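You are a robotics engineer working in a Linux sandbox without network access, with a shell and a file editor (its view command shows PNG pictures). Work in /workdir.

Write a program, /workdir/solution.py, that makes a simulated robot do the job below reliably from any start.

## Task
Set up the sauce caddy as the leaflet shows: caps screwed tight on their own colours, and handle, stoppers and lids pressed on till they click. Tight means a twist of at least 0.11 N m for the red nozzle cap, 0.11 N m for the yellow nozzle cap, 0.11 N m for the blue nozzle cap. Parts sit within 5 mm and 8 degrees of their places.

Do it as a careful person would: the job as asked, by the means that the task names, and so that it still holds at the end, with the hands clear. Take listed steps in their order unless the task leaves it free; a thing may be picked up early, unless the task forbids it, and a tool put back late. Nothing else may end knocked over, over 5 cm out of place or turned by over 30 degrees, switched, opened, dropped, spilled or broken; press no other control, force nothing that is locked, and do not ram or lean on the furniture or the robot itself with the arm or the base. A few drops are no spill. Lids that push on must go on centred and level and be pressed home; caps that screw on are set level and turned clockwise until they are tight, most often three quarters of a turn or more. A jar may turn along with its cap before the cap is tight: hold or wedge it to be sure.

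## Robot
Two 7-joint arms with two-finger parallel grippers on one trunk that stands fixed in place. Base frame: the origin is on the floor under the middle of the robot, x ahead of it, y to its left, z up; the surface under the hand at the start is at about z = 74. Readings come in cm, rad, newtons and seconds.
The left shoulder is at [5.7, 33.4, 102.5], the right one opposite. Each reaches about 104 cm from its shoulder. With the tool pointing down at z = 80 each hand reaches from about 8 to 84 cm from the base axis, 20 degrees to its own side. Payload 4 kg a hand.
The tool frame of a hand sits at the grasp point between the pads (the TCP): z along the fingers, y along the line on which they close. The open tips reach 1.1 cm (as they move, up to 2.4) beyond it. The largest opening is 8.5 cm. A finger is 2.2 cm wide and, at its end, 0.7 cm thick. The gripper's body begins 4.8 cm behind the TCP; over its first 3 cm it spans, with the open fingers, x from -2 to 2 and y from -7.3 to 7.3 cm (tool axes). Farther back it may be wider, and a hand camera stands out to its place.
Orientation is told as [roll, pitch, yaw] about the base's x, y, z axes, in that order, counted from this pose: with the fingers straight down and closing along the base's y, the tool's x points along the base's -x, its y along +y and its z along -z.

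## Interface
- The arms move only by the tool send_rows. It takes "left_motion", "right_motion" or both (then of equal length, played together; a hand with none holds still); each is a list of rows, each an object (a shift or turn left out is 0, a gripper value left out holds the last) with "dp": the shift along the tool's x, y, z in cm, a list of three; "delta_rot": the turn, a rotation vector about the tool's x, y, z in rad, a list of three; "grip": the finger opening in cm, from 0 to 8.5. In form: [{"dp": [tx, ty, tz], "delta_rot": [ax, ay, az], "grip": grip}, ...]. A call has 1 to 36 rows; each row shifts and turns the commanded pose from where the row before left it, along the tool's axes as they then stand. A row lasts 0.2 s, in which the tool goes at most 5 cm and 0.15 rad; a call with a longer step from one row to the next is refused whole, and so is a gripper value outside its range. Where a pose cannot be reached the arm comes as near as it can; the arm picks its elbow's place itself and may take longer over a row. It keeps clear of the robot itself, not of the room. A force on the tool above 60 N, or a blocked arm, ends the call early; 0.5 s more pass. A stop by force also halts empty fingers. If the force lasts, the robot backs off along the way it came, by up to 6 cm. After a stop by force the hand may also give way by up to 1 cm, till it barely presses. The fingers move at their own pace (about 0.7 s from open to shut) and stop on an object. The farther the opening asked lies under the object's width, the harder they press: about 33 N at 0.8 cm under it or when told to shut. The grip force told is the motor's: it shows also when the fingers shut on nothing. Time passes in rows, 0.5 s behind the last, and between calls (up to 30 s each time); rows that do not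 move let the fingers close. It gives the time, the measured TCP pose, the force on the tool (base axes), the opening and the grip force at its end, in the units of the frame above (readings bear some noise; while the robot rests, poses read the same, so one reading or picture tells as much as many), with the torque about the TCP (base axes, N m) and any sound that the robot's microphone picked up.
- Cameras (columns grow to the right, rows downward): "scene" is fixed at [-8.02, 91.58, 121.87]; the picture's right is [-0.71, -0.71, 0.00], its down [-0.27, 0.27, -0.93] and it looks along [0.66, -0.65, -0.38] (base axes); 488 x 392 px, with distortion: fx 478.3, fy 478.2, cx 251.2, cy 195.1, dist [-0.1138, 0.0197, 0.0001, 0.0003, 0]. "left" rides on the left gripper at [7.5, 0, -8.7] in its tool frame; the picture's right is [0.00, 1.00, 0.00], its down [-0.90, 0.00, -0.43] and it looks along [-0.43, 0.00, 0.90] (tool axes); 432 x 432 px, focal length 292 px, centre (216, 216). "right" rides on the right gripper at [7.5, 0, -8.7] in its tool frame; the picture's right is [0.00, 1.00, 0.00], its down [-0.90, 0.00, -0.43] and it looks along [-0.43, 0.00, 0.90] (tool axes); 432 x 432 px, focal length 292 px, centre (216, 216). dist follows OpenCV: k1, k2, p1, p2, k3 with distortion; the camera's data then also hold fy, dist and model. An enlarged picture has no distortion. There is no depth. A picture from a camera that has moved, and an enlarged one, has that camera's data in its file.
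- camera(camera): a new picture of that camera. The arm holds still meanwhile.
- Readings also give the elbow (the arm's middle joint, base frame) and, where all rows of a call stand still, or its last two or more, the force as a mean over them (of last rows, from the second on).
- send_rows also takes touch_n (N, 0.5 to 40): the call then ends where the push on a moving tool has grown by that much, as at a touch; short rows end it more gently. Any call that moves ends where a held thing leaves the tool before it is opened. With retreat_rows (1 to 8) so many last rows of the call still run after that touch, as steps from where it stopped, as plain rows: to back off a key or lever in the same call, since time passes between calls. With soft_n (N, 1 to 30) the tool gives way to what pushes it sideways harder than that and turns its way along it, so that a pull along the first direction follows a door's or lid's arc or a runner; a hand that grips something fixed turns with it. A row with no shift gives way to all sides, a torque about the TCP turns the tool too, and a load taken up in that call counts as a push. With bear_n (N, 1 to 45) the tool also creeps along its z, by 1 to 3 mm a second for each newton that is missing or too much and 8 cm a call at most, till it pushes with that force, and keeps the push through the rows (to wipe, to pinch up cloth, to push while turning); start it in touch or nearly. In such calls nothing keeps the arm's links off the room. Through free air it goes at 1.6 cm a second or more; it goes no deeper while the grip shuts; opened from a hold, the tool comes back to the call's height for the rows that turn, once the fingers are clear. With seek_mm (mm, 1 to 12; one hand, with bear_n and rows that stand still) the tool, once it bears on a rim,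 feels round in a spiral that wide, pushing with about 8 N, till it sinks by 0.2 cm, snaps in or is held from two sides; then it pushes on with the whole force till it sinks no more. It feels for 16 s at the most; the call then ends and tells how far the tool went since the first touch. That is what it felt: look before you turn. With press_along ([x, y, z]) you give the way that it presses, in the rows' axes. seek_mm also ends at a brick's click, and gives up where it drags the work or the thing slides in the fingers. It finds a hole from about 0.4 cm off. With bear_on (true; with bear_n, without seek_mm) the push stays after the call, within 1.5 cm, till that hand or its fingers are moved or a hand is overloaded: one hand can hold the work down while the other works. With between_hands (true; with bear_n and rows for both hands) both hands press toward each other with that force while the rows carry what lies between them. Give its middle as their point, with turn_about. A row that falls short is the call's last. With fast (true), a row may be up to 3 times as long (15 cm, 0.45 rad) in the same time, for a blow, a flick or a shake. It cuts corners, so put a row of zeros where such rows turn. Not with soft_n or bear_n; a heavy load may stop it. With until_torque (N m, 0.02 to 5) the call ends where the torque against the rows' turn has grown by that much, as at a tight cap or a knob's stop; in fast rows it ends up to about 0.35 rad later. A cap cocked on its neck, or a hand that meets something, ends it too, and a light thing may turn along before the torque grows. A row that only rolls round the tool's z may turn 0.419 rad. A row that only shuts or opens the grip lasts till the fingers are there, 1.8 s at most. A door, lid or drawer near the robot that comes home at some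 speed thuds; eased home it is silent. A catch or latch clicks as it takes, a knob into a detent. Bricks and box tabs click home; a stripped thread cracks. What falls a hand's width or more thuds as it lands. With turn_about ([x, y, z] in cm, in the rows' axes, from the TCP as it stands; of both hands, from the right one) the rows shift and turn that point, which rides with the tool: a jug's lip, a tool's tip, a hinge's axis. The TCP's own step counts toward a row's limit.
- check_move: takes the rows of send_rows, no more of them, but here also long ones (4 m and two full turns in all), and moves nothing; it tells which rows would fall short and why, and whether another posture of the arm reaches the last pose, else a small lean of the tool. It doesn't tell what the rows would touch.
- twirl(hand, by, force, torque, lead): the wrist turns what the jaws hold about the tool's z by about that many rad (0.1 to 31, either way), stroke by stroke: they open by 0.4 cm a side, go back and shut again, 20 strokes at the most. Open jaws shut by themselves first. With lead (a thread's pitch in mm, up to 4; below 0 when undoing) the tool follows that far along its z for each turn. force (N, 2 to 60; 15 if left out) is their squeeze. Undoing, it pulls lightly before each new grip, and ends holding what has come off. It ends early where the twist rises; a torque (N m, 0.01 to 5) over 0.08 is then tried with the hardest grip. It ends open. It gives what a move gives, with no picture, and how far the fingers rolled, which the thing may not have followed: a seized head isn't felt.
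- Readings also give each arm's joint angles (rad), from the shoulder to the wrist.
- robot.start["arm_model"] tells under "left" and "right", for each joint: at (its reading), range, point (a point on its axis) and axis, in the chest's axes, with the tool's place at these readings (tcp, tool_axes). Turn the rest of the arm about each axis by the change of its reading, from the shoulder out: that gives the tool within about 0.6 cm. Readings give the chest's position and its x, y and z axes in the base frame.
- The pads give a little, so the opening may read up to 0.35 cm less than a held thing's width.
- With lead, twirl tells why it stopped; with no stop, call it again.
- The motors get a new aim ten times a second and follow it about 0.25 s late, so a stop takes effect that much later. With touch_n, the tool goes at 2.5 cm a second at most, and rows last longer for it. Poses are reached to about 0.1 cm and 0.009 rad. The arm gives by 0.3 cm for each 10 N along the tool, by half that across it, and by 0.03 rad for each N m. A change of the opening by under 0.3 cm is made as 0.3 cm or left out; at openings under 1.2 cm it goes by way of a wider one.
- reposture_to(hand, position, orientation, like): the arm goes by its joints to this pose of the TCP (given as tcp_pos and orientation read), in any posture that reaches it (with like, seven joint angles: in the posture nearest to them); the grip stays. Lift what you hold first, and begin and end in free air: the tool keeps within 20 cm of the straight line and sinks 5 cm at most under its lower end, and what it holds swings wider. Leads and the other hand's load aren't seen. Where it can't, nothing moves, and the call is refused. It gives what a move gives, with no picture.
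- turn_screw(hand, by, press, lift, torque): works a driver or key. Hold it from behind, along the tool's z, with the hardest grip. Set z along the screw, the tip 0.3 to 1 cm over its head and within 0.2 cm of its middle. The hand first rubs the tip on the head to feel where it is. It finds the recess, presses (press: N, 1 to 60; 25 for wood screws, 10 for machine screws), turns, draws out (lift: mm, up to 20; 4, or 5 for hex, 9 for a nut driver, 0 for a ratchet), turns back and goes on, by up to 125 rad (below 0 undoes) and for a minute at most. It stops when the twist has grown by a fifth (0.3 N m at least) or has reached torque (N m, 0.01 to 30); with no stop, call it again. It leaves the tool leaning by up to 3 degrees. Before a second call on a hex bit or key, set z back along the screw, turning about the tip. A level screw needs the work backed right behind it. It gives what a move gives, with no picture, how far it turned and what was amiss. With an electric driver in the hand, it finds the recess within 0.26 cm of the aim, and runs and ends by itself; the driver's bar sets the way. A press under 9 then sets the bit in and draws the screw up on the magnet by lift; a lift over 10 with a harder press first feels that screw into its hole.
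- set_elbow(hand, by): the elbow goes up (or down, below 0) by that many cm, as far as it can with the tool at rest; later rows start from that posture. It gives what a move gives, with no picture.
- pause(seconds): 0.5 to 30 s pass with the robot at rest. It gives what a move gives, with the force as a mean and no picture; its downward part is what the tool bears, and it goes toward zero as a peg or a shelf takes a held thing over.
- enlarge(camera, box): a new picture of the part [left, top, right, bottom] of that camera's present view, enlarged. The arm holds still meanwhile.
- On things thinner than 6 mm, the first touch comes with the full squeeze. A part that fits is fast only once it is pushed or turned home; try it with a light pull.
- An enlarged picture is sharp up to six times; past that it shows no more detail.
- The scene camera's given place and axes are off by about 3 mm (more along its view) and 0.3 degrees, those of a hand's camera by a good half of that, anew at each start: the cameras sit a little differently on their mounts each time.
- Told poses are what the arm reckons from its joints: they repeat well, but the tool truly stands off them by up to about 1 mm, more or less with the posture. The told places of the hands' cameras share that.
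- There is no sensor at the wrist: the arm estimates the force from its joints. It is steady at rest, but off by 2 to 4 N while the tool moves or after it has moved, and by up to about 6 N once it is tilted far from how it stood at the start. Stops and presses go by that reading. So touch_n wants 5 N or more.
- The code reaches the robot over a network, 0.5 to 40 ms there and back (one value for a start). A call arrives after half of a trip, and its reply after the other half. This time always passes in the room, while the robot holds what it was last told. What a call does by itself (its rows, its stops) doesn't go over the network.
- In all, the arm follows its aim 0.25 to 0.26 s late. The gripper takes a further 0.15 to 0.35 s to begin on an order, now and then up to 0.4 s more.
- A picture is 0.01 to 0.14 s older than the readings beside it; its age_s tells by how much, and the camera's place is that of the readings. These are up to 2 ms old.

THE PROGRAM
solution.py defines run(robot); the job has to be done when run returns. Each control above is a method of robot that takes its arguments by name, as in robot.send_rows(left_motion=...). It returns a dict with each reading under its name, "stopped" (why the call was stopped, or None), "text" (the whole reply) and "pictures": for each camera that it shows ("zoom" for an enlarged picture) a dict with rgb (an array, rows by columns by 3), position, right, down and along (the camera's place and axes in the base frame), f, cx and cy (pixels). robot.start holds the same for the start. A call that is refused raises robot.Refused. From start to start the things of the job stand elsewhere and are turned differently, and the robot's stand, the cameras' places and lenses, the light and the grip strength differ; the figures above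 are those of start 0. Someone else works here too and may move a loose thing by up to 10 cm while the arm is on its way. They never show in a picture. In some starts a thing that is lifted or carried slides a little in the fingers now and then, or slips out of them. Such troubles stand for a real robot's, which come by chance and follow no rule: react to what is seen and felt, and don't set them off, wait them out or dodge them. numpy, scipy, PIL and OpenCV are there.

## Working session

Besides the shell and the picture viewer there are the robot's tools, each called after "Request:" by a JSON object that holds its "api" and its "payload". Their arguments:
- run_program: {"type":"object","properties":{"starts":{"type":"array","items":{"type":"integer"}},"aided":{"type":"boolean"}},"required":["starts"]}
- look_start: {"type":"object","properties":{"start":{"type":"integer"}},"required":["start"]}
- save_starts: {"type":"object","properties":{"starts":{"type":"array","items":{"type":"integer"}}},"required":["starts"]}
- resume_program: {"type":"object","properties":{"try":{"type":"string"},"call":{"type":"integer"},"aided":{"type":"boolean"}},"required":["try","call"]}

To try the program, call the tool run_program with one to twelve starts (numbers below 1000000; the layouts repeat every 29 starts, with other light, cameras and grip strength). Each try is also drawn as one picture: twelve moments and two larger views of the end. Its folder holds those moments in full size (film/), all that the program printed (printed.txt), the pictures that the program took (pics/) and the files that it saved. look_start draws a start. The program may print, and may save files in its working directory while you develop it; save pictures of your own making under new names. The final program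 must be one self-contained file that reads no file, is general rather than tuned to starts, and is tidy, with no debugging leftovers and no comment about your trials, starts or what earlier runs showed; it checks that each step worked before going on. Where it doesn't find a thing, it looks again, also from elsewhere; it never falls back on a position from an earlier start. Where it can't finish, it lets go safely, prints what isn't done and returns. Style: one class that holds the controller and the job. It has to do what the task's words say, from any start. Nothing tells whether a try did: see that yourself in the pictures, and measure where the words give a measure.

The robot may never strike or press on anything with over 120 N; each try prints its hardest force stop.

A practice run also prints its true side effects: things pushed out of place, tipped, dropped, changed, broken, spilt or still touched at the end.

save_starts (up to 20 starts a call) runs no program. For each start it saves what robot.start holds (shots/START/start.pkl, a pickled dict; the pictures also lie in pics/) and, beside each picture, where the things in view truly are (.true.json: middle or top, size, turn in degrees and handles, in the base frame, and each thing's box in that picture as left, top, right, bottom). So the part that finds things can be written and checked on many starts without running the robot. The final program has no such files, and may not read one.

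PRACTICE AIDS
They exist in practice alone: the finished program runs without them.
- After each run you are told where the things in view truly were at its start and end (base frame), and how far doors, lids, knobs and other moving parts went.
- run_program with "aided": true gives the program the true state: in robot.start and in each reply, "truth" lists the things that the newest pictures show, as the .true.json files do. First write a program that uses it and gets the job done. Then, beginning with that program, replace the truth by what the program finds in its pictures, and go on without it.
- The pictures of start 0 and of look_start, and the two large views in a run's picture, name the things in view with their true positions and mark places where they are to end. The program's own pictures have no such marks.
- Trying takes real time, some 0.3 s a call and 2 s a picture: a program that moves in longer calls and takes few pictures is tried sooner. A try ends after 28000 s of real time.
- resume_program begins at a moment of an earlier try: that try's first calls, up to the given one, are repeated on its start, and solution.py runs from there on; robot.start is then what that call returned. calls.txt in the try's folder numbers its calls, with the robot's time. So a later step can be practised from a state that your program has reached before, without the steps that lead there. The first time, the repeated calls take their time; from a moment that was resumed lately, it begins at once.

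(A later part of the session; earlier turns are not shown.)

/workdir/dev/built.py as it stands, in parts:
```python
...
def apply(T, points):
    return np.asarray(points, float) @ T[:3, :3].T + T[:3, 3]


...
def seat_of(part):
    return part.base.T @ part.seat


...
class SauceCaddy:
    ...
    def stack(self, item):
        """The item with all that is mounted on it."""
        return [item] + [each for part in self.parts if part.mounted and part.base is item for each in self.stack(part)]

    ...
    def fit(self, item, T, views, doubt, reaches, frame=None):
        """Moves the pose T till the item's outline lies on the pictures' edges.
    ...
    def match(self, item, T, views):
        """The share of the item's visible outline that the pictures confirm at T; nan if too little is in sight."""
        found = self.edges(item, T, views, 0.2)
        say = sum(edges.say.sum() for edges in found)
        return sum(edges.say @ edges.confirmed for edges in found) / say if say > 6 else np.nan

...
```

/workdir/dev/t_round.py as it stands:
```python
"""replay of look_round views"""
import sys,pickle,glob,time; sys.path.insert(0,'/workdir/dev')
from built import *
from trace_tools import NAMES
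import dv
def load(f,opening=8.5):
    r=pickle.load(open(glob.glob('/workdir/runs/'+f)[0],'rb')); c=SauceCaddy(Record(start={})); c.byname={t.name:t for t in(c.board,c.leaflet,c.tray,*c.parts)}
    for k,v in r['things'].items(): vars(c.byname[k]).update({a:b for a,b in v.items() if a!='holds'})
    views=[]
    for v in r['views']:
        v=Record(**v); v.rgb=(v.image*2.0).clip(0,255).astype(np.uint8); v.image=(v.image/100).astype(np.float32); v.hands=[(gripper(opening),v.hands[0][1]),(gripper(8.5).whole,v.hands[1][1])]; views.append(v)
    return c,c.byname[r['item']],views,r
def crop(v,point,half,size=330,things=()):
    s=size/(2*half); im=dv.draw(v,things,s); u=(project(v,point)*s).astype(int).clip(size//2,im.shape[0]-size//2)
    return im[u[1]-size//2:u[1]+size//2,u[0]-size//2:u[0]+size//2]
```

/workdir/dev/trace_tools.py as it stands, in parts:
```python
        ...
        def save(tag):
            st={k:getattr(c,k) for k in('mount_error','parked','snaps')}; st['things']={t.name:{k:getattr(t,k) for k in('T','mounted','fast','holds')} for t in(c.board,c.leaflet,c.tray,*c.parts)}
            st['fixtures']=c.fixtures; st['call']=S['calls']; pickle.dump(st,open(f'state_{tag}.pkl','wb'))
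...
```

```bash
cd /workdir && ls runs/023_start63/round*; sed -n '/^ *#440 /,/^ *#450 /p' runs/023_start63/log.txt | cut -c1-160; cat > /tmp/r.py <<'E'
import sys; sys.path.insert(0,'/workdir/dev')
from t_round import *
c,p,views,r=load('023_start63/round045*')
print(p.name,p.mounted,p.T[:3,3].round(2),[(e.name,e.T[:3,3].round(2)) for e in c.stack(p)],seat_of(p)[:3,3].round(2),[(t['name'],t['centre'],t['tilt']) for t in r['truth'] if 'peanut' in t['name'] or 'yellow n' in t['name']])
seat=seat_of(p)
near=c.fit(p,seat,views,(0.2,0.2,0.2,0.01,0.01,0.01),(0.4,0.3,0.2)); print(c.match(p,near,views),near[:3,3])
dv.Image.fromarray(np.hstack([crop(v,apply(seat,p.shape.middle),130,450,[(p.shape,near)]) for v in views])).save('/tmp/v.png')
E
OMP_NUM_THREADS=1 python3 /tmp/r.py
```

```text
runs/023_start63/round0076.pkl
runs/023_start63/round0129.pkl
runs/023_start63/round0388.pkl
runs/023_start63/round0458.pkl
runs/023_start63/round0560.pkl
runs/023_start63/round0657.pkl
runs/023_start63/round0814.pkl
runs/023_start63/round0911.pkl
runs/023_start63/round1042.pkl
runs/023_start63/round1140.pkl
runs/023_start63/round1238.pkl
runs/023_start63/round1336.pkl
runs/023_start63/round1460.pkl
runs/023_start63/round1575.pkl
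runs/023_start63/round1584.pkl
runs/023_start63/round1639.pkl
runs/023_start63/round1692.pkl
      #440 send_ l n1  t624 [61.21 1.49 88.68|t1 y179] w3.76 F[-1.8, 0.5, 0.9] e128 q3,5,6,7=[0.0, -0.0, 1.3, -0.5] 
      #442 send_ l n6 {'touch_n': 14} t626 [61.27 1.41 93.48|t0 y179] w3.76 F[-2.9, -0.1, -2.7] e129 q3,5,6,7=[0.0, -0.0, 1.4, -0.5] 
    = pick True 16.4s
    DROP peanut bottle h9.9 tilt0.00
    #444 send_ l n4  t628 [61.39 1.43 103.36|t0 y179] w3.76 F[-0.5, 1.3, -1.7] e129 q3,5,6,7=[0.0, -0.0, 1.8, -0.5] 
    #446 send_ l n2  t629 [61.25 1.39 103.26|t1 y179] w3.76 F[-0.9, 2.3, -2.6] e129 q3,5,6,7=[0.0, -0.0, 1.7, -0.5] 
    #447 send_ l n1  t630 [61.26 1.39 103.27|t1 y179] w5.25 F[-3.2, 0.9, -0.6] e129 q3,5,6,7=[0.0, -0.0, 1.7, -0.5] heard: thud
    #448 pause M [-0.16, -0.41, -0.12] [0.11, -0.42, -0.01] 
  ! screw RuntimeError('TEST')
  > recover False @934s
  > relocate peanut bottle True @934s
    #449 send_ l n1  t633 [61.26 1.39 103.26|t1 y179] w8.51 F[-3.4, 1.0, -0.6] e129 q3,5,6,7=[0.0, -0.0, 1.7, -0.5] 
    #451 send_ l n27  t639 [57.66 -0.15 104.90|t0 y23] w8.51 F[-3.4, 0.9, 0.9] e131 q3,5,6,7=[-0.4, 0.3, 1.7, 2.0] 
    #452 camera
    #454 send_ l n15  t642 [61.37 -2.55 105.03|t2 y92] w8.51 F[-2.5, 1.0, 0.3] e126 q3,5,6,7=[-0.2, 0.2, 1.9, 0.9] 
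    #455 camera
    #457 send_ l n4  t644 [65.07 0.05 104.94|t6 y109] w8.51 F[-3.7, 0.2, 1.0] e126 q3,5,6,7=[-0.2, 0.2, 1.8, 0.7] 
    #458 camera
    #460 send_ l n19  t648 [62.45 11.34 105.12|t0 y13] w8.51 F[-1.7, -0.6, 0.5] e132 q3,5,6,7=[-0.5, 0.3, 1.7, 2.4] 
    #461 camera
    #463 send_ l n10  t650 [50.62 39.62 104.83|t0 y31] w8.51 F[-1.1, 1.0, -0.6] e142 q3,5,6,7=[-0.4, 0.2, 1.4, 2.6] 
    #464 camera
    #466 send_ l n15  t654 [55.00 43.48 104.96|t0 y91] w8.51 F[-2.6, -0.4, 1.3] e140 q3,5,6,7=[-0.2, 0.1, 1.4, 1.7] 
    #467 camera
    #469 send_ l n8  t656 [51.58 21.57 104.97|t0 y91] w8.51 F[-2.5, 1.3, -0.8] e141 q3,5,6,7=[-0.3, 0.1, 1.4, 1.2] 
    #470 camera
    #472 send_ l n19  t660 [49.45 13.56 104.94|t0 y-177] w8.51 F[-2.0, 0.8, 0.7] e141 q3,5,6,7=[0.0, -0.0, 1.4, -0.5] 
    #473 camera
    #475 send_ l n15  t664 [64.80 37.40 105.00|t0 y165] w8.51 F[-2.6, -0.4, -0.1] e134 q3,5,6,7=[0.0, -0.0, 1.6, 0.3] 
    #476 camera
    #478 send_ l n21  t669 [30.09 54.01 107.99|t0 y92] w8.51 F[-1.8, -0.2, 0.9] e144 q3,5,6,7=[-0.0, 0.0, 1.4, 2.3] 
    #479 repos l n0  t673 [30.05 54.00 107.97|t0 y92] w8.51 F[-2.0, 0.7, -1.2] e144 q3,5,6,7=[-1.4, 0.2, 1.4, 2.0] 
    #480 send_ r n1  t675 [29.86 -53.99 108.05|t0 y-92] w8.51 F[-0.7, -0.3, -0.5] e143 q3,5,6,7=[-1.5, 0.3, 1.4, 1.9] 
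    #482 send_ r n27  t681 [62.06 -8.62 104.92|t0 y-15] w8.51 F[-1.3, -1.0, -1.1] e128 q3,5,6,7=[-1.1, 0.8, 1.8, 2.2] 
    #483 set_e r n0 {'by': np.float64(4.425651365076028)} t683 [62.04 -8.62 104.91|t0 y-15] w8.51 F[0.0, 0.8, -1.8] e132 q3,5,6,7=[-0.3, 0.2, 1.7, 2.4] 
    #484 camera
    #486 send_ r n10  t686 [49.67 -36.42 104.98|t0 y-32] w8.51 F[-1.3, 0.7, -1.3] e142 q3,5,6,7=[-0.3, 0.1, 1.4, 2.6] 
    #487 camera
    #489 send_ r n15  t689 [53.55 -40.44 104.87|t0 y-92] w8.51 F[-1.5, 0.1, 0.0] e141 q3,5,6,7=[-0.0, -0.0, 1.4, 1.7] 
    #490 camera
    #492 send_ r n8  t691 [50.89 -18.43 104.99|t0 y-93] w8.51 F[-0.8, 1.6, -0.5] e141 q3,5,6,7=[-0.1, 0.0, 1.4, 1.2] 
    #493 camera
    #495 send_ r n19  t696 [49.03 -10.31 104.93|t0 y176] w8.51 F[-1.1, 0.8, -1.1] e141 q3,5,6,7=[0.2, -0.1, 1.4, -0.5] 
    #496 camera
    #498 send_ r n15  t699 [63.58 -34.74 105.00|t0 y-167] w8.51 F[-1.1, 1.8, -2.0] e135 q3,5,6,7=[0.2, -0.1, 1.6, 0.3] 
    #499 camera
    = refit tray True m0.67 [58.23 1.51 74.79|t0 y-1]  
    > identify peanut bottle <15> @1003s
      = seek peanut bottle q0.55 None NONE 16.8s
    = identify False 17.0s
    #501 send_ r n21  t721 [30.00 -53.99 108.18|t0 y-92] w8.51 F[-1.0, 1.3, -1.7] e145 q3,5,6,7=[0.2, -0.0, 1.4, 2.3] 
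    #502 repos r n0  t726 [30.03 -54.01 107.97|t0 y-92] w8.51 F[-0.8, 2.4, -1.3] e144 q3,5,6,7=[-1.4, 0.2, 1.4, 2.0] 
    #504 send_ l n15  t730 [59.35 11.83 104.90|t0 y23] w8.51 F[-3.0, 2.0, 0.1] e130 q3,5,6,7=[-1.1, 0.8, 1.7, 2.0] 
    #505 set_e l n0 {'by': np.float64(5.003054597946522)} t732 [59.41 11.91 104.88|t0 y23] w8.51 F[-2.3, -0.1, -0.8] e135 q3,5,6,7=[-0.4, 0.2, 1.6, 2.2] 
    #506 camera
    #508 send_ l n15  t735 [50.03 37.70 104.98|t0 y23] w8.51 F[-2.6, -0.8, 1.2] e142 q3,5,6,7=[-0.4, 0.1, 1.4, 2.7] 
    #509 camera
    #511 send_ l n11  t738 [58.97 47.66 105.04|t0 y78] w8.51 F[-3.3, 2.0, 0.9] e137 q3,5,6,7=[-0.1, 0.1, 1.5, 2.0] 
    #512 camera
    #514 send_ l n9  t740 [46.97 25.46 105.07|t0 y83] w8.51 F[-2.9, 0.4, -0.2] e143 q3,5,6,7=[-0.2, 0.1, 1.3, 1.5] 
    #515 camera
    #517 send_ l n15  t744 [46.32 8.74 105.01|t0 y154] w8.51 F[-2.4, 1.1, 0.9] e141 q3,5,6,7=[-0.1, 0.0, 1.4, -0.1] 
    #518 camera
    #520 send_ l n11  t747 [67.62 36.74 105.04|t0 y138] w8.51 F[-2.2, 0.4, 0.0] e131 q3,5,6,7=[-0.0, 0.0, 1.7, 0.8] 
    #521 camera
    #523 send_ l n13  t750 [29.97 53.94 108.04|t0 y92] w8.51 F[-1.5, 1.0, 0.0] e144 q3,5,6,7=[-0.0, -0.0, 1.4, 2.3] 
    #524 repos l n0  t754 [30.02 54.00 108.02|t0 y92] w8.51 F[-2.1, 0.7, -1.2] e144 q3,5,6,7=[-1.4, 0.2, 1.4, 2.0] 
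    #526 send_ r n18  t758 [62.42 -2.79 104.77|t0 y-30] w8.51 F[-0.9, 1.0, -0.6] e125 q3,5,6,7=[-1.0, 0.8, 1.9, 2.0] 
    #527 camera
    #529 send_ r n36  t766 [54.99 -34.63 104.97|t0 y90] w8.51 F[-2.2, 2.1, -1.1] e140 q3,5,6,7=[-0.3, 0.1, 1.4, -1.6] 
    #531 send_ r n8  t768 [53.66 -40.27 104.98|t0 y48] w8.51 F[-1.2, 2.4, -1.1] e141 q3,5,6,7=[-0.1, 0.1, 1.4, -2.2] 
    #532 camera
    #534 send_ r n36  t776 [50.95 -35.72 105.00|t0 y-78] w8.51 F[-0.4, 0.7, -0.9] e138 q3,5,6,7=[-1.1, 0.5, 1.5, 1.4] 
    #535 set_e r n0 {'by': np.float64(3.127654647311957)} t778 [50.96 -35.72 105.03|t0 y-78] w8.51 F[-2.1, 1.4, -2.5] e141 q3,5,6,7=[-0.7, 0.3, 1.4, 1.6] 
    #537 send_ r n4  t779 [50.80 -35.44 105.06|t0 y-65] w8.51 F[-1.8, 2.0, -2.9] e141 q3,5,6,7=[-0.7, 0.3, 1.4, 1.8] 
    #538 camera
    #540 send_ r n11  t782 [54.79 -22.74 104.93|t0 y-114] w8.51 F[-1.8, 1.9, -2.8] e139 q3,5,6,7=[-0.5, 0.2, 1.5, 0.8] 
    #541 camera
    #543 send_ r n7  t784 [52.26 -15.85 104.99|t0 y-159] w8.51 F[0.1, 0.1, -2.0] e140 q3,5,6,7=[-0.3, 0.2, 1.4, -0.1] 
    #544 camera
    #546 send_ r n11  t787 [64.45 -30.46 104.91|t0 y-144] w8.51 F[-2.1, 0.1, -3.0] e134 q3,5,6,7=[-0.3, 0.2, 1.6, 0.5] 
    #547 camera
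    = refit tray True m0.69 [58.19 1.53 74.79|t0 y-1]  
    > identify peanut bottle <27> @1098s
      = seek peanut bottle q0.55 None NONE 18.1s
    = identify False 18.6s
  ! relocate RuntimeError('the peanut bottle is nowhere to be seen')
  > recover False @1116s
  > relocate peanut bottle True @1116s
    #549 send_ r n13  t809 [30.00 -54.00 107.95|t0 y-92] w8.51 F[-0.3, 1.6, -2.3] e144 q3,5,6,7=[-0.4, 0.0, 1.4, 2.3] 
    #550 repos r n0  t812 [30.03 -53.98 108.00|t0 y-92] w8.51 F[0.2, 2.3, -1.8] e144 q3,5,6,7=[-1.4, 0.2, 1.4, 2.0] 
    #552 send_ l n18  t816 [57.65 -0.19 105.15|t1 y23] w8.51 F[-2.8, 0.9, 0.4] e128 q3,5,6,7=[-1.0, 0.8, 1.8, 1.9] 
    #553 set_e l n0 {'by': np.float64(3.6573407206392132)} t818 [57.66 -0.16 105.19|t1 y23] w8.51 F[-3.3, 0.8, -0.3] e131 q3,5,6,7=[-0.4, 0.3, 1.7, 2.0] 
    #554 camera
    #556 send_ l n15  t822 [61.41 -2.62 104.86|t2 y92] w8.51 F[-4.3, 0.7, 0.1] e126 q3,5,6,7=[-0.3, 0.2, 1.9, 0.9] 
    #557 camera
    #559 send_ l n4  t823 [65.05 0.10 105.05|t5 y109] w8.51 F[-2.8, 0.1, 1.2] e126 q3,5,6,7=[-0.2, 0.2, 1.8, 0.7] 
    #560 camera
    #562 send_ l n19  t828 [62.44 11.40 105.02|t0 y13] w8.51 F[-1.9, -0.2, 0.6] e132 q3,5,6,7=[-0.5, 0.3, 1.7, 2.4] 
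    #563 camera
    #565 send_ l n10  t830 [50.86 39.58 104.90|t0 y30] w8.51 F[-1.5, 0.2, 1.2] e142 q3,5,6,7=[-0.5, 0.2, 1.4, 2.6] 
    #566 camera
    #568 send_ l n15  t834 [54.91 43.55 105.02|t0 y91] w8.51 F[-3.8, 0.5, -0.2] e140 q3,5,6,7=[-0.2, 0.1, 1.4, 1.7] 
    #569 camera
    #571 send_ l n8  t836 [51.51 21.57 104.86|t0 y91] w8.51 F[-2.8, 1.1, 0.3] e141 q3,5,6,7=[-0.3, 0.1, 1.4, 1.2] 
    #572 camera
    #574 send_ l n19  t840 [49.44 13.61 105.08|t0 y-178] w8.51 F[-1.8, 1.1, 1.0] e141 q3,5,6,7=[-0.0, 0.0, 1.4, -0.5] 
    #575 camera
    #577 send_ l n15  t844 [64.75 37.42 104.94|t0 y165] w8.51 F[-2.4, -0.1, 0.1] e134 q3,5,6,7=[-0.0, 0.0, 1.6, 0.3] 
    #578 camera
    #580 send_ l n21  t848 [30.10 54.01 108.04|t0 y92] w8.51 F[-1.3, 0.3, 1.4] e145 q3,5,6,7=[-0.0, 0.0, 1.4, 2.3] 
    #581 repos l n0  t853 [29.99 54.03 107.94|t0 y92] w8.51 F[-1.9, -0.7, -0.4] e144 q3,5,6,7=[-1.4, 0.2, 1.4, 2.0] 
    #583 send_ r n27  t859 [62.16 -8.64 104.75|t0 y-15] w8.51 F[-1.6, 0.6, -0.3] e128 q3,5,6,7=[-1.1, 0.8, 1.8, 2.2] 
    #584 set_e r n0 {'by': np.float64(4.49386277565504)} t861 [62.17 -8.68 104.80|t0 y-15] w8.51 F[0.2, 1.4, -2.8] e131 q3,5,6,7=[-0.3, 0.2, 1.7, 2.4] 
    #585 camera
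    #587 send_ r n10  t864 [49.45 -36.35 105.08|t0 y-33] w8.51 F[-0.8, 0.0, -1.1] e142 q3,5,6,7=[-0.2, 0.1, 1.4, 2.6] 
    #588 camera
    #590 send_ r n15  t867 [53.58 -40.46 104.92|t0 y-93] w8.51 F[-0.6, 1.7, -1.5] e141 q3,5,6,7=[-0.0, 0.0, 1.4, 1.7] 
    #591 camera
    #593 send_ r n8  t870 [50.92 -18.53 104.99|t0 y-92] w8.51 F[-0.9, 1.1, -2.9] e141 q3,5,6,7=[-0.1, 0.0, 1.4, 1.2] 
    #594 camera
    #596 send_ r n19  t875 [48.95 -10.34 105.01|t0 y176] w8.51 F[-1.2, 1.3, -2.2] e141 q3,5,6,7=[0.2, -0.1, 1.4, -0.5] 
    #597 camera
    #599 send_ r n15  t879 [63.60 -34.59 104.91|t0 y-167] w8.51 F[-1.0, 1.0, -0.7] e135 q3,5,6,7=[0.2, -0.1, 1.6, 0.3] 
    #600 camera
    = refit tray True m0.66 [58.22 1.50 74.79|t0 y-1]  
    > identify peanut bottle <15> @1190s
      = seek peanut bottle q0.55 None NONE 31.2s
    = identify False 31.5s
    #602 send_ r n21  t902 [29.95 -53.92 107.97|t0 y-92] w8.51 F[-0.8, 1.7, -0.7] e145 q3,5,6,7=[0.2, -0.0, 1.4, 2.3] 
    #603 repos r n0  t907 [29.99 -54.01 107.93|t0 y-92] w8.51 F[-0.2, 1.0, -3.1] e144 q3,5,6,7=[-1.4, 0.2, 1.4, 2.0] 
    #605 send_ l n15  t911 [65.33 15.11 105.09|t0 y24] w8.51 F[-2.6, 0.8, 0.4] e127 q3,5,6,7=[-1.0, 0.8, 1.8, 2.2] 
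    #606 set_e l n0 {'by': np.float64(3.958636420807538)} t913 [65.31 15.16 105.16|t0 y24] w8.51 F[-2.0, 1.3, 1.2] e130 q3,5,6,7=[-0.4, 0.3, 1.7, 2.3] 
    #607 camera
    #609 send_ l n10  t916 [46.84 39.48 104.95|t0 y24] w8.51 F[-1.9, 0.0, 0.0] e143 q3,5,6,7=[-0.4, 0.1, 1.3, 2.8] 
    #610 camera
    #612 send_ l n15  t919 [54.89 41.48 104.97|t0 y96] w8.51 F[-2.9, 0.6, 0.8] e140 q3,5,6,7=[-0.1, 0.0, 1.4, 1.6] 
    #613 camera
    #615 send_ l n9  t922 [49.45 15.63 104.92|t0 y71] w8.51 F[-1.4, 0.7, 0.6] e141 q3,5,6,7=[-0.3, 0.1, 1.4, 1.4] 
    #616 camera
    #618 send_ l n15  t925 [51.82 15.07 105.07|t0 y155] w8.51 F[-3.6, 1.2, 0.8] e140 q3,5,6,7=[0.0, -0.0, 1.4, 0.1] 
    #619 camera
    #621 send_ l n9  t927 [66.38 35.77 105.06|t0 y142] w8.51 F[-2.5, 1.3, -0.3] e133 q3,5,6,7=[0.0, -0.0, 1.7, 0.7] 
    #622 camera
    #624 send_ l n13  t931 [30.03 54.01 107.86|t0 y91] w8.51 F[-2.1, 0.4, 0.5] e144 q3,5,6,7=[0.1, -0.0, 1.4, 2.3] 
    #625 repos l n0  t935 [29.99 53.98 107.95|t0 y92] w8.51 F[-2.9, 0.9, 0.1] e144 q3,5,6,7=[-1.4, 0.2, 1.4, 2.0] 
    #627 send_ r n17  t939 [65.76 -5.25 105.19|t2 y-42] w8.51 F[-1.3, 1.2, -1.9] e124 q3,5,6,7=[-0.9, 0.8, 1.9, 1.9] 
    #628 camera
    #630 send_ r n15  t943 [53.92 -32.07 104.90|t0 y-24] w8.51 F[0.3, -0.1, -0.6] e135 q3,5,6,7=[-1.2, 0.7, 1.6, 2.2] 
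    #631 set_e r n0 {'by': np.float64(5.61289471813733)} t945 [53.91 -32.07 104.89|t0 y-24] w8.51 F[-0.2, 0.5, -0.9] e140 q3,5,6,7=[-0.6, 0.2, 1.4, 2.5] 
    #632 camera
    #634 send_ r n15  t949 [58.29 -38.45 105.03|t0 y-95] w8.51 F[-1.8, 1.5, -1.5] e138 q3,5,6,7=[-0.3, 0.1, 1.5, 1.5] 
    #635 camera
    #637 send_ r n13  t952 [49.30 -15.59 105.05|t0 y-106] w8.51 F[-0.6, 1.2, -0.9] e141 q3,5,6,7=[-0.3, 0.1, 1.4, 0.8] 
    #638 camera
    #640 send_ r n19  t956 [47.75 -5.50 105.07|t0 y155] w8.51 F[-1.6, 1.2, -1.5] e140 q3,5,6,7=[0.0, -0.0, 1.4, -1.0] 
    #641 camera
    #643 send_ r n15  t960 [65.10 -29.00 105.01|t0 y-153] w8.51 F[-1.8, 1.0, -0.9] e134 q3,5,6,7=[-0.1, 0.1, 1.6, 0.4] 
    #644 camera
    = refit tray True m0.66 [58.23 1.50 74.78|t0 y-1]  
    > identify peanut bottle <27> @1301s
      = seek peanut bottle q0.55 None NONE 15.5s
    = identify False 15.9s
  ! relocate RuntimeError('the peanut bottle is nowhere to be seen')
  > recover False @1317s
  > relocate peanut bottle True @1317s
    #646 send_ r n21  t981 [30.07 -54.10 107.88|t0 y-91] w8.51 F[-1.8, 1.8, -1.1] e144 q3,5,6,7=[-0.0, -0.0, 1.4, 2.3] 
    #647 repos r n0  t985 [30.00 -53.99 108.00|t0 y-92] w8.51 F[-0.2, 1.4, -2.2] e144 q3,5,6,7=[-1.4, 0.2, 1.4, 2.0] 
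    #649 send_ l n18  t989 [57.67 -0.16 105.00|t0 y23] w8.51 F[-2.6, 1.0, 1.1] e128 q3,5,6,7=[-1.0, 0.8, 1.8, 1.9] 
    #650 set_e l n0 {'by': np.float64(3.9277998855451792)} t991 [57.66 -0.17 104.98|t0 y23] w8.51 F[-1.6, 0.2, 0.9] e131 q3,5,6,7=[-0.3, 0.2, 1.7, 2.1] 
    #651 camera
    #653 send_ l n15  t995 [61.42 -2.56 105.00|t2 y91] w8.51 F[-3.2, 1.6, 0.0] e126 q3,5,6,7=[-0.1, 0.1, 1.9, 1.0] 
    #654 camera
    #656 send_ l n4  t996 [65.07 0.07 105.03|t5 y109] w8.51 F[-2.7, -0.1, -0.3] e126 q3,5,6,7=[-0.1, 0.1, 1.8, 0.7] 
    #657 camera
    #659 send_ l n19  t1001 [62.38 11.41 104.92|t0 y13] w8.51 F[-3.3, 0.2, -0.1] e132 q3,5,6,7=[-0.4, 0.3, 1.7, 2.4] 
    #660 camera
    #662 send_ l n10  t1003 [50.79 39.62 105.04|t0 y30] w8.51 F[-2.6, 1.4, 0.0] e142 q3,5,6,7=[-0.3, 0.1, 1.4, 2.7] 
    #663 camera
    #665 send_ l n15  t1007 [54.92 43.45 105.06|t0 y91] w8.51 F[-3.5, -0.1, -0.7] e140 q3,5,6,7=[-0.1, 0.0, 1.4, 1.7] 
    #666 camera
    #668 send_ l n8  t1009 [51.57 21.60 104.82|t0 y91] w8.51 F[-2.2, 0.4, 1.2] e141 q3,5,6,7=[-0.2, 0.1, 1.4, 1.3] 
    #669 camera
    #671 send_ l n19  t1013 [49.40 13.57 105.01|t0 y-178] w8.51 F[-0.5, 2.3, 0.7] e141 q3,5,6,7=[0.1, -0.1, 1.4, -0.4] 
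    #672 camera
    #674 send_ l n15  t1017 [64.79 37.37 105.02|t0 y165] w8.51 F[-3.5, 0.8, 0.6] e134 q3,5,6,7=[0.1, -0.1, 1.6, 0.4] 
    #675 camera
    #677 send_ l n21  t1022 [30.02 54.11 107.85|t0 y91] w8.51 F[-1.1, -0.3, 0.0] e145 q3,5,6,7=[0.1, -0.0, 1.4, 2.3] 
    #678 repos l n0  t1026 [30.05 53.96 108.00|t0 y92] w8.51 F[-3.7, 0.6, 0.4] e144 q3,5,6,7=[-1.4, 0.2, 1.4, 2.0] 
    #680 send_ r n27  t1032 [62.16 -8.58 105.21|t0 y-15] w8.51 F[-1.2, 1.8, -0.9] e128 q3,5,6,7=[-1.1, 0.8, 1.8, 2.2] 
    #681 set_e r n0 {'by': np.float64(4.187690702615328)} t1034 [62.13 -8.61 105.21|t0 y-15] w8.51 F[-1.0, -0.1, -1.0] e131 q3,5,6,7=[-0.4, 0.3, 1.7, 2.4] 
    #682 camera
    #684 send_ r n10  t1037 [49.64 -36.52 104.99|t0 y-32] w8.51 F[-2.2, 3.3, -2.8] e142 q3,5,6,7=[-0.3, 0.1, 1.4, 2.6] 
    #685 camera
    #687 send_ r n15  t1040 [53.55 -40.37 105.04|t0 y-93] w8.51 F[-2.0, 1.2, -2.0] e141 q3,5,6,7=[-0.1, 0.0, 1.4, 1.6] 
< truncated lines 213-981 >
...rue m0.82 [55.10 1.46 79.89|t0 y179] err -0.09,-0.03,-0.01 t0/1 [0.07 0.00 8.38|t0 y-0]
      = refit tray True m0.93 [58.20 1.56 74.78|t0 y-1]  
      #1534 send_ r n2  t2354 [55.07 1.72 88.33|t0 y179] w4.61 F[-3.0, 0.3, -2.1] e131 q3,5,6,7=[0.2, -0.2, 1.2, -0.5] 
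      #1535 send_ r n2  t2355 [55.16 1.66 88.20|t0 y179] w4.61 F[-3.1, 0.1, -2.3] e131 q3,5,6,7=[0.2, -0.2, 1.2, -0.5] 
      #1536 send_ r n2  t2356 [55.05 1.60 88.28|t0 y179] w4.61 F[-2.4, 0.2, -2.7] e131 q3,5,6,7=[0.2, -0.2, 1.2, -0.5] 
      #1538 send_ r n13 {'touch_n': 7} t2359 [55.05 1.63 83.57|t0 y179] w4.61 F[-2.2, 0.6, -1.1] e129 q3,5,6,7=[0.2, -0.2, 1.1, -0.5] stopped in row 13 (right h
      > release right True @2824s
        #1539 send_ r n1  t2360 [55.05 1.63 83.56|t0 y179] w5.41 F[-1.9, 0.6, -1.6] e129 q3,5,6,7=[0.2, -0.2, 1.1, -0.5] 
        #1541 send_ r n7  t2362 [55.11 1.59 91.57|t0 y179] w5.41 F[-1.7, 2.3, -1.4] e132 q3,5,6,7=[0.2, -0.2, 1.3, -0.5] 
        #1542 camera
        = refit tray True m0.97 [58.24 1.55 74.78|t0 y-1]  
        = refit shaker True m0.85 [55.15 1.66 75.17|t0 y179] err -0.06,0.06,-0.03 t0/0 
STATE green jar after call 1542
> persist green jar @2829s
  > bring green jar @2829s
    = next_move {hand=right width=4.36 opening=6.06 tilt=0.17 tool=[69.30 4.08 82.87|t10 y-165] local=[-1.08 0.00 8.01|t10 y0] cost=2.67 goal=[55.30 7.50 75.17|
    > pick green jar {hand=right width=4.36 opening=6.06 tilt=0.17 tool=[69.30 4.08 82.87|t10 y-165] local=[-1.08 0.00 8.01|t10 y0] cost=2.67 goal=[55.30 7.50 7
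      #1543 send_ r n1  t2366 [55.09 1.60 91.54|t0 y179] w6.08 F[-1.7, 2.3, -1.4] e132 q3,5,6,7=[0.2, -0.2, 1.3, -0.5] 
      #1545 send_ r n6  t2368 [67.97 3.70 90.73|t10 y-165] w6.08 F[-0.5, 0.6, -2.3] e125 q3,5,6,7=[0.2, -0.1, 1.3, -0.2] 
      #1546 camera
      = refit green jar True m0.73 [69.51 4.19 74.80|t0 y-75] err -0.09,0.09,0.00 t0/0 
      #1548 send_ r n10 {'touch_n': 10} t2372 [69.31 4.17 82.84|t10 y-165] w6.08 F[-1.6, 2.9, 0.1] e121 q3,5,6,7=[0.2, -0.1, 1.2, -0.2] 
      #1549 send_ r n2  t2373 [69.23 4.10 83.00|t10 y-165] w6.08 F[-1.9, 3.1, -0.6] e121 q3,5,6,7=[0.2, -0.1, 1.2, -0.2] 
      #1550 send_ r n2  t2374 [69.23 4.17 82.77|t10 y-165] w6.08 F[-2.0, 3.1, -0.6] e121 q3,5,6,7=[0.2, -0.1, 1.2, -0.2] 
      #1551 send_ r n2  t2375 [69.17 4.05 82.90|t10 y-165] w6.08 F[-1.9, 2.3, -1.0] e121 q3,5,6,7=[0.2, -0.1, 1.2, -0.2] 
      #1552 send_ r n1  t2376 [69.16 4.06 82.94|t10 y-165] w4.29 F[-2.0, 1.8, -0.7] e121 q3,5,6,7=[0.2, -0.1, 1.2, -0.2] 
      #1554 send_ r n4 {'touch_n': 14} t2378 [69.27 4.09 85.37|t10 y-165] w4.29 F[-0.7, 1.6, -2.9] e122 q3,5,6,7=[0.2, -0.1, 1.2, -0.2] 
    = pick True 20.3s
    DROP green jar h3.0 tilt0.03
    #1556 send_ r n2  t2379 [69.25 4.10 88.41|t10 y-165] w4.29 F[-0.8, 1.8, -1.2] e122 q3,5,6,7=[0.2, -0.1, 1.3, -0.2] 
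    #1558 send_ r n2  t2380 [69.28 4.09 88.38|t10 y-165] w4.29 F[-1.0, 1.5, -1.4] e123 q3,5,6,7=[0.2, -0.1, 1.3, -0.2] 
    #1559 send_ r n1  t2381 [69.28 4.09 88.39|t10 y-165] w5.84 F[-1.1, 1.6, -0.9] e123 q3,5,6,7=[0.2, -0.1, 1.3, -0.2] 
    #1560 pause M [-0.31, -0.36, 0.12] [-0.19, -0.35, -0.21] 
  ! bring RuntimeError('TEST')
  > recover False @2860s
    #1561 send_ r n1  t2384 [69.27 4.09 88.37|t10 y-165] w6.43 F[-1.1, 1.5, -0.9] e123 q3,5,6,7=[0.2, -0.1, 1.3, -0.2] 
    #1563 send_ r n5  t2385 [68.33 3.64 94.18|t10 y-165] w6.43 F[-1.9, 1.7, -1.2] e125 q3,5,6,7=[0.2, -0.1, 1.4, -0.2] 
  > relocate green jar False @2863s
    #1565 send_ r n33  t2392 [30.25 -54.27 107.83|t0 y-92] w6.43 F[-0.7, 1.6, -1.9] e144 q3,5,6,7=[0.4, -0.0, 1.4, 2.3] 
    #1566 repos r n0  t2398 [29.99 -54.02 107.99|t0 y-92] w6.43 F[-1.8, 0.8, -1.9] e144 q3,5,6,7=[-1.4, 0.2, 1.4, 2.0] 
    #1568 send_ l n17  t2402 [65.98 2.72 104.94|t4 y40] w8.48 F[-2.7, 2.1, 0.8] e124 q3,5,6,7=[-0.9, 0.8, 1.9, 1.9] 
    #1569 camera
    #1571 send_ l n15  t2405 [69.79 0.35 105.04|t13 y92] w8.48 F[-4.3, -0.1, 1.0] e125 q3,5,6,7=[-0.8, 0.8, 1.7, 1.0] 
    #1572 camera
    #1574 send_ l n15  t2409 [73.38 3.06 105.00|t16 y160] w8.48 F[-3.5, -0.2, 1.1] e124 q3,5,6,7=[-0.8, 0.7, 1.6, -0.2] 
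    #1575 camera
    = refit tray True m0.84 [58.32 1.49 74.78|t0 y-1]  
    > identify green jar (view,view,view) @2887s
      = seek green jar q0.75 [74.31 5.78 76.44|t90 y88] err -0.06,-0.02,0.04 t90/89 2.0s
    = identify True 2.0s
  > bring green jar @2889s
    = next_move None 133.9s
    > make_room green jar @3023s
    ! make_room RuntimeError('no grasp takes the green jar to its place')
  ! bring RuntimeError('no grasp takes the green jar to its place')
  > recover False @3023s
  > relocate green jar True @3023s
    #1577 send_ l n23  t2444 [70.79 7.64 105.00|t9 y40] w8.48 F[-2.8, -1.0, 0.4] e124 q3,5,6,7=[-0.9, 0.8, 1.8, 1.9] 
    #1578 camera
    #1580 send_ l n15  t2448 [74.52 5.14 105.01|t16 y92] w8.48 F[-3.5, 0.1, 1.0] e124 q3,5,6,7=[-0.8, 0.8, 1.6, 1.0] 
    #1581 camera
    #1583 send_ l n15  t2451 [78.25 7.88 105.02|t21 y160] w8.48 F[-3.2, -0.7, 0.4] e124 q3,5,6,7=[-0.8, 0.8, 1.5, -0.1] 
    #1584 camera
    #1586 send_ l n27  t2457 [62.37 11.37 105.03|t0 y13] w8.48 F[-1.5, 1.2, 1.3] e128 q3,5,6,7=[-1.1, 0.8, 1.8, 2.2] 
    #1587 set_e l n0 {'by': np.float64(4.831172087155426)} t2459 [62.38 11.35 105.04|t0 y13] w8.48 F[-2.0, 1.3, 1.1] e132 q3,5,6,7=[-0.4, 0.3, 1.7, 2.4] 
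    #1588 camera
    #1590 send_ l n10  t2462 [50.71 39.57 105.03|t0 y31] w8.48 F[-3.4, 0.7, 0.3] e142 q3,5,6,7=[-0.4, 0.1, 1.4, 2.6] 
    #1591 camera
    #1593 send_ l n15  t2465 [54.97 43.51 105.00|t0 y90] w8.48 F[-4.8, -1.4, 0.8] e140 q3,5,6,7=[-0.1, 0.1, 1.4, 1.7] 
    #1594 camera
    #1596 send_ l n8  t2468 [51.59 21.56 104.97|t0 y91] w8.48 F[-2.3, 0.3, 0.3] e141 q3,5,6,7=[-0.2, 0.1, 1.4, 1.2] 
    #1597 camera
    #1599 send_ l n19  t2472 [49.38 13.65 104.99|t0 y-177] w8.48 F[-1.4, 2.3, 0.2] e141 q3,5,6,7=[0.1, -0.0, 1.4, -0.4] 
    #1600 camera
    #1602 send_ l n15  t2476 [64.81 37.33 104.92|t0 y165] w8.48 F[-3.6, 1.1, 1.1] e134 q3,5,6,7=[0.1, -0.1, 1.6, 0.4] 
    #1603 camera
    #1605 send_ l n21  t2480 [30.11 54.09 108.03|t0 y92] w8.48 F[-2.7, 0.1, 2.2] e145 q3,5,6,7=[0.1, 0.0, 1.4, 2.3] 
    #1606 repos l n0  t2485 [30.01 54.00 107.96|t0 y92] w8.48 F[-2.4, 0.3, 0.6] e144 q3,5,6,7=[-1.4, 0.2, 1.4, 2.0] 
    #1607 send_ r n1  t2486 [30.00 -54.01 108.02|t0 y-92] w8.51 F[-2.6, 1.3, -2.0] e144 q3,5,6,7=[-1.4, 0.2, 1.4, 2.0] 
    #1609 send_ r n27  t2492 [62.15 -8.60 104.77|t0 y-16] w8.51 F[-1.7, 1.7, -0.7] e127 q3,5,6,7=[-1.1, 0.8, 1.8, 2.2] 
    #1610 set_e r n0 {'by': np.float64(4.562172641970511)} t2495 [62.13 -8.62 104.79|t0 y-15] w8.51 F[-2.2, 1.6, -0.6] e128 q3,5,6,7=[-1.0, 0.8, 1.8, 2.2] 
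    #1611 camera
    #1613 send_ r n10  t2498 [49.64 -36.50 104.98|t0 y-32] w8.51 F[-0.9, 1.3, -3.5] e138 q3,5,6,7=[-1.2, 0.6, 1.5, 2.1] 
    #1614 set_e r n0 {'by': np.float64(4.094529365948976)} t2499 [49.70 -36.43 104.94|t0 y-32] w8.51 F[-1.0, 2.4, -1.9] e142 q3,5,6,7=[-0.7, 0.2, 1.4, 2.4] 
    #1615 camera
    #1617 send_ r n15  t2503 [53.56 -40.49 104.91|t0 y-92] w8.51 F[-1.3, 1.8, -1.8] e140 q3,5,6,7=[-0.4, 0.2, 1.4, 1.5] 
    #1618 camera
    #1620 send_ r n8  t2505 [50.93 -18.34 104.98|t0 y-93] w8.51 F[-0.5, 2.7, -1.7] e141 q3,5,6,7=[-0.5, 0.2, 1.4, 1.1] 
    #1621 camera
    #1623 send_ r n19  t2509 [49.10 -10.43 105.01|t1 y176] w8.51 F[-2.4, 1.7, -1.1] e141 q3,5,6,7=[-0.1, 0.1, 1.4, -0.6] 
    #1624 camera
    #1626 send_ r n15  t2513 [63.53 -34.72 104.85|t0 y-167] w8.51 F[-2.4, 2.2, -1.2] e135 q3,5,6,7=[-0.1, 0.1, 1.6, 0.2] 
    #1627 camera
    = refit tray True m0.77 [58.29 1.50 74.78|t0 y-1]  
    > identify green jar <15> @3123s
      = seek green jar q0.75 [74.32 5.81 76.44|t90 y88] err -0.05,0.00,0.04 t90/89 4.2s
    = identify True 4.2s
  > bring green jar @3127s
    = next_move None 133.6s
    > make_room green jar @3261s
    ! make_room RuntimeError('no grasp takes the green jar to its place')
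  ! bring RuntimeError('no grasp takes the green jar to its place')
  > recover False @3261s
  > relocate green jar True @3261s
    #1629 send_ r n21  t2548 [29.91 -53.88 107.89|t0 y-92] w8.51 F[-0.2, 1.3, -2.0] e144 q3,5,6,7=[-0.1, -0.0, 1.4, 2.3] 
    #1630 repos r n0  t2552 [30.01 -54.00 108.01|t0 y-92] w8.51 F[-1.9, 1.4, -2.1] e144 q3,5,6,7=[-1.4, 0.2, 1.4, 2.0] 
    #1632 send_ l n18  t2556 [70.83 7.76 105.11|t9 y40] w8.48 F[-2.6, 1.6, -0.2] e124 q3,5,6,7=[-0.9, 0.8, 1.8, 1.9] 
    #1633 camera
    #1635 send_ l n15  t2560 [74.62 5.20 105.07|t16 y93] w8.48 F[-3.1, 0.0, 2.3] e124 q3,5,6,7=[-0.8, 0.8, 1.6, 1.1] 
    #1636 camera
    #1638 send_ l n15  t2563 [78.27 7.89 104.98|t21 y160] w8.48 F[-1.9, 0.1, 0.0] e124 q3,5,6,7=[-0.8, 0.8, 1.5, -0.1] 
    #1639 camera
    #1641 send_ l n27  t2569 [62.32 11.42 105.03|t0 y13] w8.48 F[-2.9, 0.2, 1.6] e128 q3,5,6,7=[-1.1, 0.8, 1.8, 2.2] 
    #1642 set_e l n0 {'by': np.float64(4.898787047419206)} t2571 [62.33 11.39 105.02|t0 y13] w8.48 F[-2.2, 2.0, -0.1] e132 q3,5,6,7=[-0.4, 0.3, 1.7, 2.4] 
    #1643 camera
    #1645 send_ l n10  t2574 [50.77 39.63 104.94|t0 y30] w8.48 F[-2.0, 2.1, 0.0] e142 q3,5,6,7=[-0.4, 0.1, 1.4, 2.6] 
    #1646 camera
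    #1648 send_ l n15  t2577 [54.93 43.48 105.06|t0 y91] w8.48 F[-3.6, 0.4, -0.1] e140 q3,5,6,7=[-0.1, 0.1, 1.4, 1.7] 
    #1649 camera
    #1651 send_ l n8  t2580 [51.55 21.52 105.00|t0 y91] w8.48 F[-3.2, 0.9, 1.2] e141 q3,5,6,7=[-0.2, 0.1, 1.4, 1.2] 
    #1652 camera
    #1654 send_ l n19  t2584 [49.50 13.66 104.93|t0 y-177] w8.48 F[-1.7, 0.7, 0.6] e141 q3,5,6,7=[0.1, -0.0, 1.4, -0.4] 
    #1655 camera
    #1657 send_ l n15  t2587 [64.74 37.39 105.18|t0 y165] w8.48 F[-2.8, -0.7, 0.6] e134 q3,5,6,7=[0.1, -0.0, 1.6, 0.4] 
    #1658 camera
    #1660 send_ l n21  t2592 [30.03 54.01 108.11|t0 y92] w8.48 F[-1.8, 1.4, 0.6] e144 q3,5,6,7=[0.0, -0.0, 1.4, 2.3] 
    #1661 repos l n0  t2597 [29.99 53.98 108.01|t0 y92] w8.48 F[-3.0, -0.3, 0.5] e144 q3,5,6,7=[-1.4, 0.2, 1.4, 2.0] 
    #1663 send_ r n27  t2603 [62.13 -8.66 105.12|t0 y-15] w8.51 F[-2.9, 0.6, -2.9] e128 q3,5,6,7=[-1.1, 0.8, 1.8, 2.2] 
    #1664 set_e r n0 {'by': np.float64(4.119925713602681)} t2605 [62.11 -8.66 105.14|t0 y-15] w8.51 F[-1.2, 0.5, -2.1] e131 q3,5,6,7=[-0.4, 0.3, 1.7, 2.3] 
    #1665 camera
    #1667 send_ r n10  t2607 [49.60 -36.49 104.99|t0 y-33] w8.51 F[-1.2, 3.3, -2.3] e142 q3,5,6,7=[-0.4, 0.1, 1.4, 2.5] 
    #1668 camera
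    #1670 send_ r n15  t2611 [53.67 -40.44 104.96|t0 y-92] w8.51 F[-0.1, 1.8, -0.9] e141 q3,5,6,7=[-0.1, 0.1, 1.4, 1.6] 
    #1671 camera
    #1673 send_ r n8  t2613 [50.94 -18.37 105.03|t0 y-93] w8.51 F[-1.8, 0.7, -1.7] e141 q3,5,6,7=[-0.2, 0.1, 1.4, 1.1] 
    #1674 camera
    #1676 send_ r n19  t2617 [49.00 -10.37 105.01|t0 y176] w8.51 F[-1.0, 1.8, -0.4] e141 q3,5,6,7=[0.1, -0.0, 1.4, -0.5] 
    #1677 camera
    #1679 send_ r n15  t2621 [63.51 -34.73 104.94|t0 y-167] w8.51 F[-1.4, 2.5, -1.6] e135 q3,5,6,7=[0.1, -0.0, 1.6, 0.3] 
    #1680 camera
    = refit tray True m0.77 [58.28 1.51 74.78|t0 y-1]  
    > identify green jar <15> @3365s
      = seek green jar q0.76 [74.32 5.81 76.44|t90 y88] err -0.07,0.01,0.04 t90/89 3.9s
    = identify True 3.9s
  > bring green jar @3368s
    = next_move None 127.2s
    > make_room green jar @3496s
    ! make_room RuntimeError('no grasp takes the green jar to its place')
  ! bring RuntimeError('no grasp takes the green jar to its place')
  > recover False @3496s
  > relocate green jar True @3496s
    #1682 send_ r n21  t2656 [29.97 -53.83 107.99|t0 y-92] w8.51 F[-1.9, 3.2, -1.7] e144 q3,5,6,7=[0.1, -0.0, 1.4, 2.3] 
    #1683 repos r n0  t2660 [30.05 -54.02 107.97|t0 y-91] w8.51 F[-0.9, 1.4, -2.1] e144 q3,5,6,7=[-1.4, 0.2, 1.4, 2.0] 
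    #1685 send_ l n18  t2665 [70.92 7.73 104.95|t9 y40] w8.48 F[-3.0, -0.3, 1.2] e124 q3,5,6,7=[-0.9, 0.9, 1.8, 2.0] 
    #1686 camera
    #1688 send_ l n15  t2668 [74.51 5.21 105.04|t16 y93] w8.48 F[-3.4, -0.7, 0.4] e124 q3,5,6,7=[-0.8, 0.8, 1.6, 1.0] 
    #1689 camera
    #1691 send_ l n15  t2672 [78.21 7.94 105.01|t21 y160] w8.48 F[-3.5, -1.2, 1.3] e124 q3,5,6,7=[-0.8, 0.8, 1.5, -0.1] 
    #1692 camera
    #1694 send_ l n27  t2678 [62.36 11.35 104.99|t0 y14] w8.48 F[-2.1, 0.5, 1.8] e128 q3,5,6,7=[-1.1, 0.8, 1.8, 2.2] 
    #1695 set_e l n0 {'by': np.float64(4.898787047419206)} t2680 [62.31 11.34 104.98|t0 y14] w8.48 F[-3.3, 1.4, 0.0] e132 q3,5,6,7=[-0.4, 0.3, 1.7, 2.4] 
    #1696 camera
    #1698 send_ l n10  t2682 [50.78 39.59 105.03|t0 y30] w8.48 F[-2.2, 0.5, 0.9] e142 q3,5,6,7=[-0.4, 0.1, 1.4, 2.6] 
    #1699 camera
    #1701 send_ l n15  t2686 [54.91 43.56 105.06|t0 y91] w8.48 F[-4.1, 0.1, 0.8] e140 q3,5,6,7=[-0.2, 0.1, 1.4, 1.7] 
    #1702 camera
    #1704 send_ l n8  t2688 [51.41 21.54 104.95|t0 y91] w8.48 F[-3.8, 0.3, 0.9] e141 q3,5,6,7=[-0.2, 0.1, 1.4, 1.2] 
    #1705 camera
    #1707 send_ l n19  t2692 [49.48 13.64 104.89|t0 y-178] w8.48 F[-2.9, 1.5, 0.4] e141 q3,5,6,7=[0.1, -0.0, 1.4, -0.4] 
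    #1708 camera
    #1710 send_ l n15  t2696 [64.77 37.40 105.02|t0 y165] w8.48 F[-2.5, 0.9, 1.0] e134 q3,5,6,7=[0.1, -0.1, 1.6, 0.4] 
    #1711 camera
    #1713 send_ l n21  t2701 [30.08 54.06 108.12|t0 y92] w8.48 F[-1.5, -0.3, 0.9] e144 q3,5,6,7=[0.1, 0.0, 1.4, 2.3] 
    #1714 repos l n0  t2705 [29.99 54.03 107.94|t0 y92] w8.48 F[-3.4, 0.6, 0.2] e144 q3,5,6,7=[-1.4, 0.2, 1.4, 2.0] 
    #1716 send_ r n27  t2711 [62.24 -8.83 104.81|t0 y-16] w8.51 F[-1.2, 1.2, -2.2] e128 q3,5,6,7=[-1.1, 0.8, 1.8, 2.2] 
    #1717 set_e r n0 {'by': np.float64(4.425651365076028)} t2714 [62.23 -8.79 104.82|t0 y-16] w8.51 F[-0.8, 1.4, -2.8] e131 q3,5,6,7=[-0.3, 0.2, 1.7, 2.4] 
    #1718 camera
    #1720 send_ r n10  t2716 [49.62 -36.41 104.95|t0 y-32] w8.51 F[-0.8, 1.4, -2.1] e142 q3,5,6,7=[-0.2, 0.1, 1.4, 2.6] 
    #1721 camera
    #1723 send_ r n15  t2720 [53.62 -40.47 105.05|t0 y-93] w8.51 F[0.0, 1.7, -0.7] e141 q3,5,6,7=[-0.0, 0.0, 1.4, 1.7] 
    #1724 camera
    #1726 send_ r n8  t2722 [50.77 -18.40 104.99|t0 y-92] w8.51 F[-0.7, 2.1, -3.1] e141 q3,5,6,7=[-0.1, 0.0, 1.4, 1.2] 
    #1727 camera
    #1729 send_ r n19  t2726 [49.05 -10.43 104.94|t0 y176] w8.51 F[-1.0, 1.2, -2.1] e141 q3,5,6,7=[0.2, -0.1, 1.4, -0.5] 
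    #1730 camera
    #1732 send_ r n15  t2730 [63.60 -34.66 105.04|t0 y-167] w8.51 F[-1.3, 2.1, -2.2] e135 q3,5,6,7=[0.2, -0.1, 1.6, 0.3] 
    #1733 camera
    = refit tray True m0.76 [58.29 1.52 74.78|t0 y-1]  
    > identify green jar <15> @3572s
      = seek green jar q0.75 [74.32 5.81 76.44|t90 y88] err -0.06,0.01,0.04 t90/89 3.8s
    = identify True 3.8s
  > bring green jar @3576s
    = next_move None 118.0s
    > make_room green jar @3694s
    ! make_room RuntimeError('no grasp takes the green jar to its place')
  ! bring RuntimeError('no grasp takes the green jar to its place')
  END 3694.135826587677 2729.7
peanut bottle False [61.32  1.4  74.8 ] [('peanut bottle', array([61.32,  1.4 , 74.8 ])), ('yellow cap', array([61.32,  1.4 , 85.71]))] [61.25  1.44 75.2 ] [('peanut sauce bottle', [61.4, 1.4, 81.1], 0), ('yellow nozzle cap', [61.4, 1.4, 88.2], 0)]
0.6167968650836466 [61.40223074  1.34318182 75.29046442]
```

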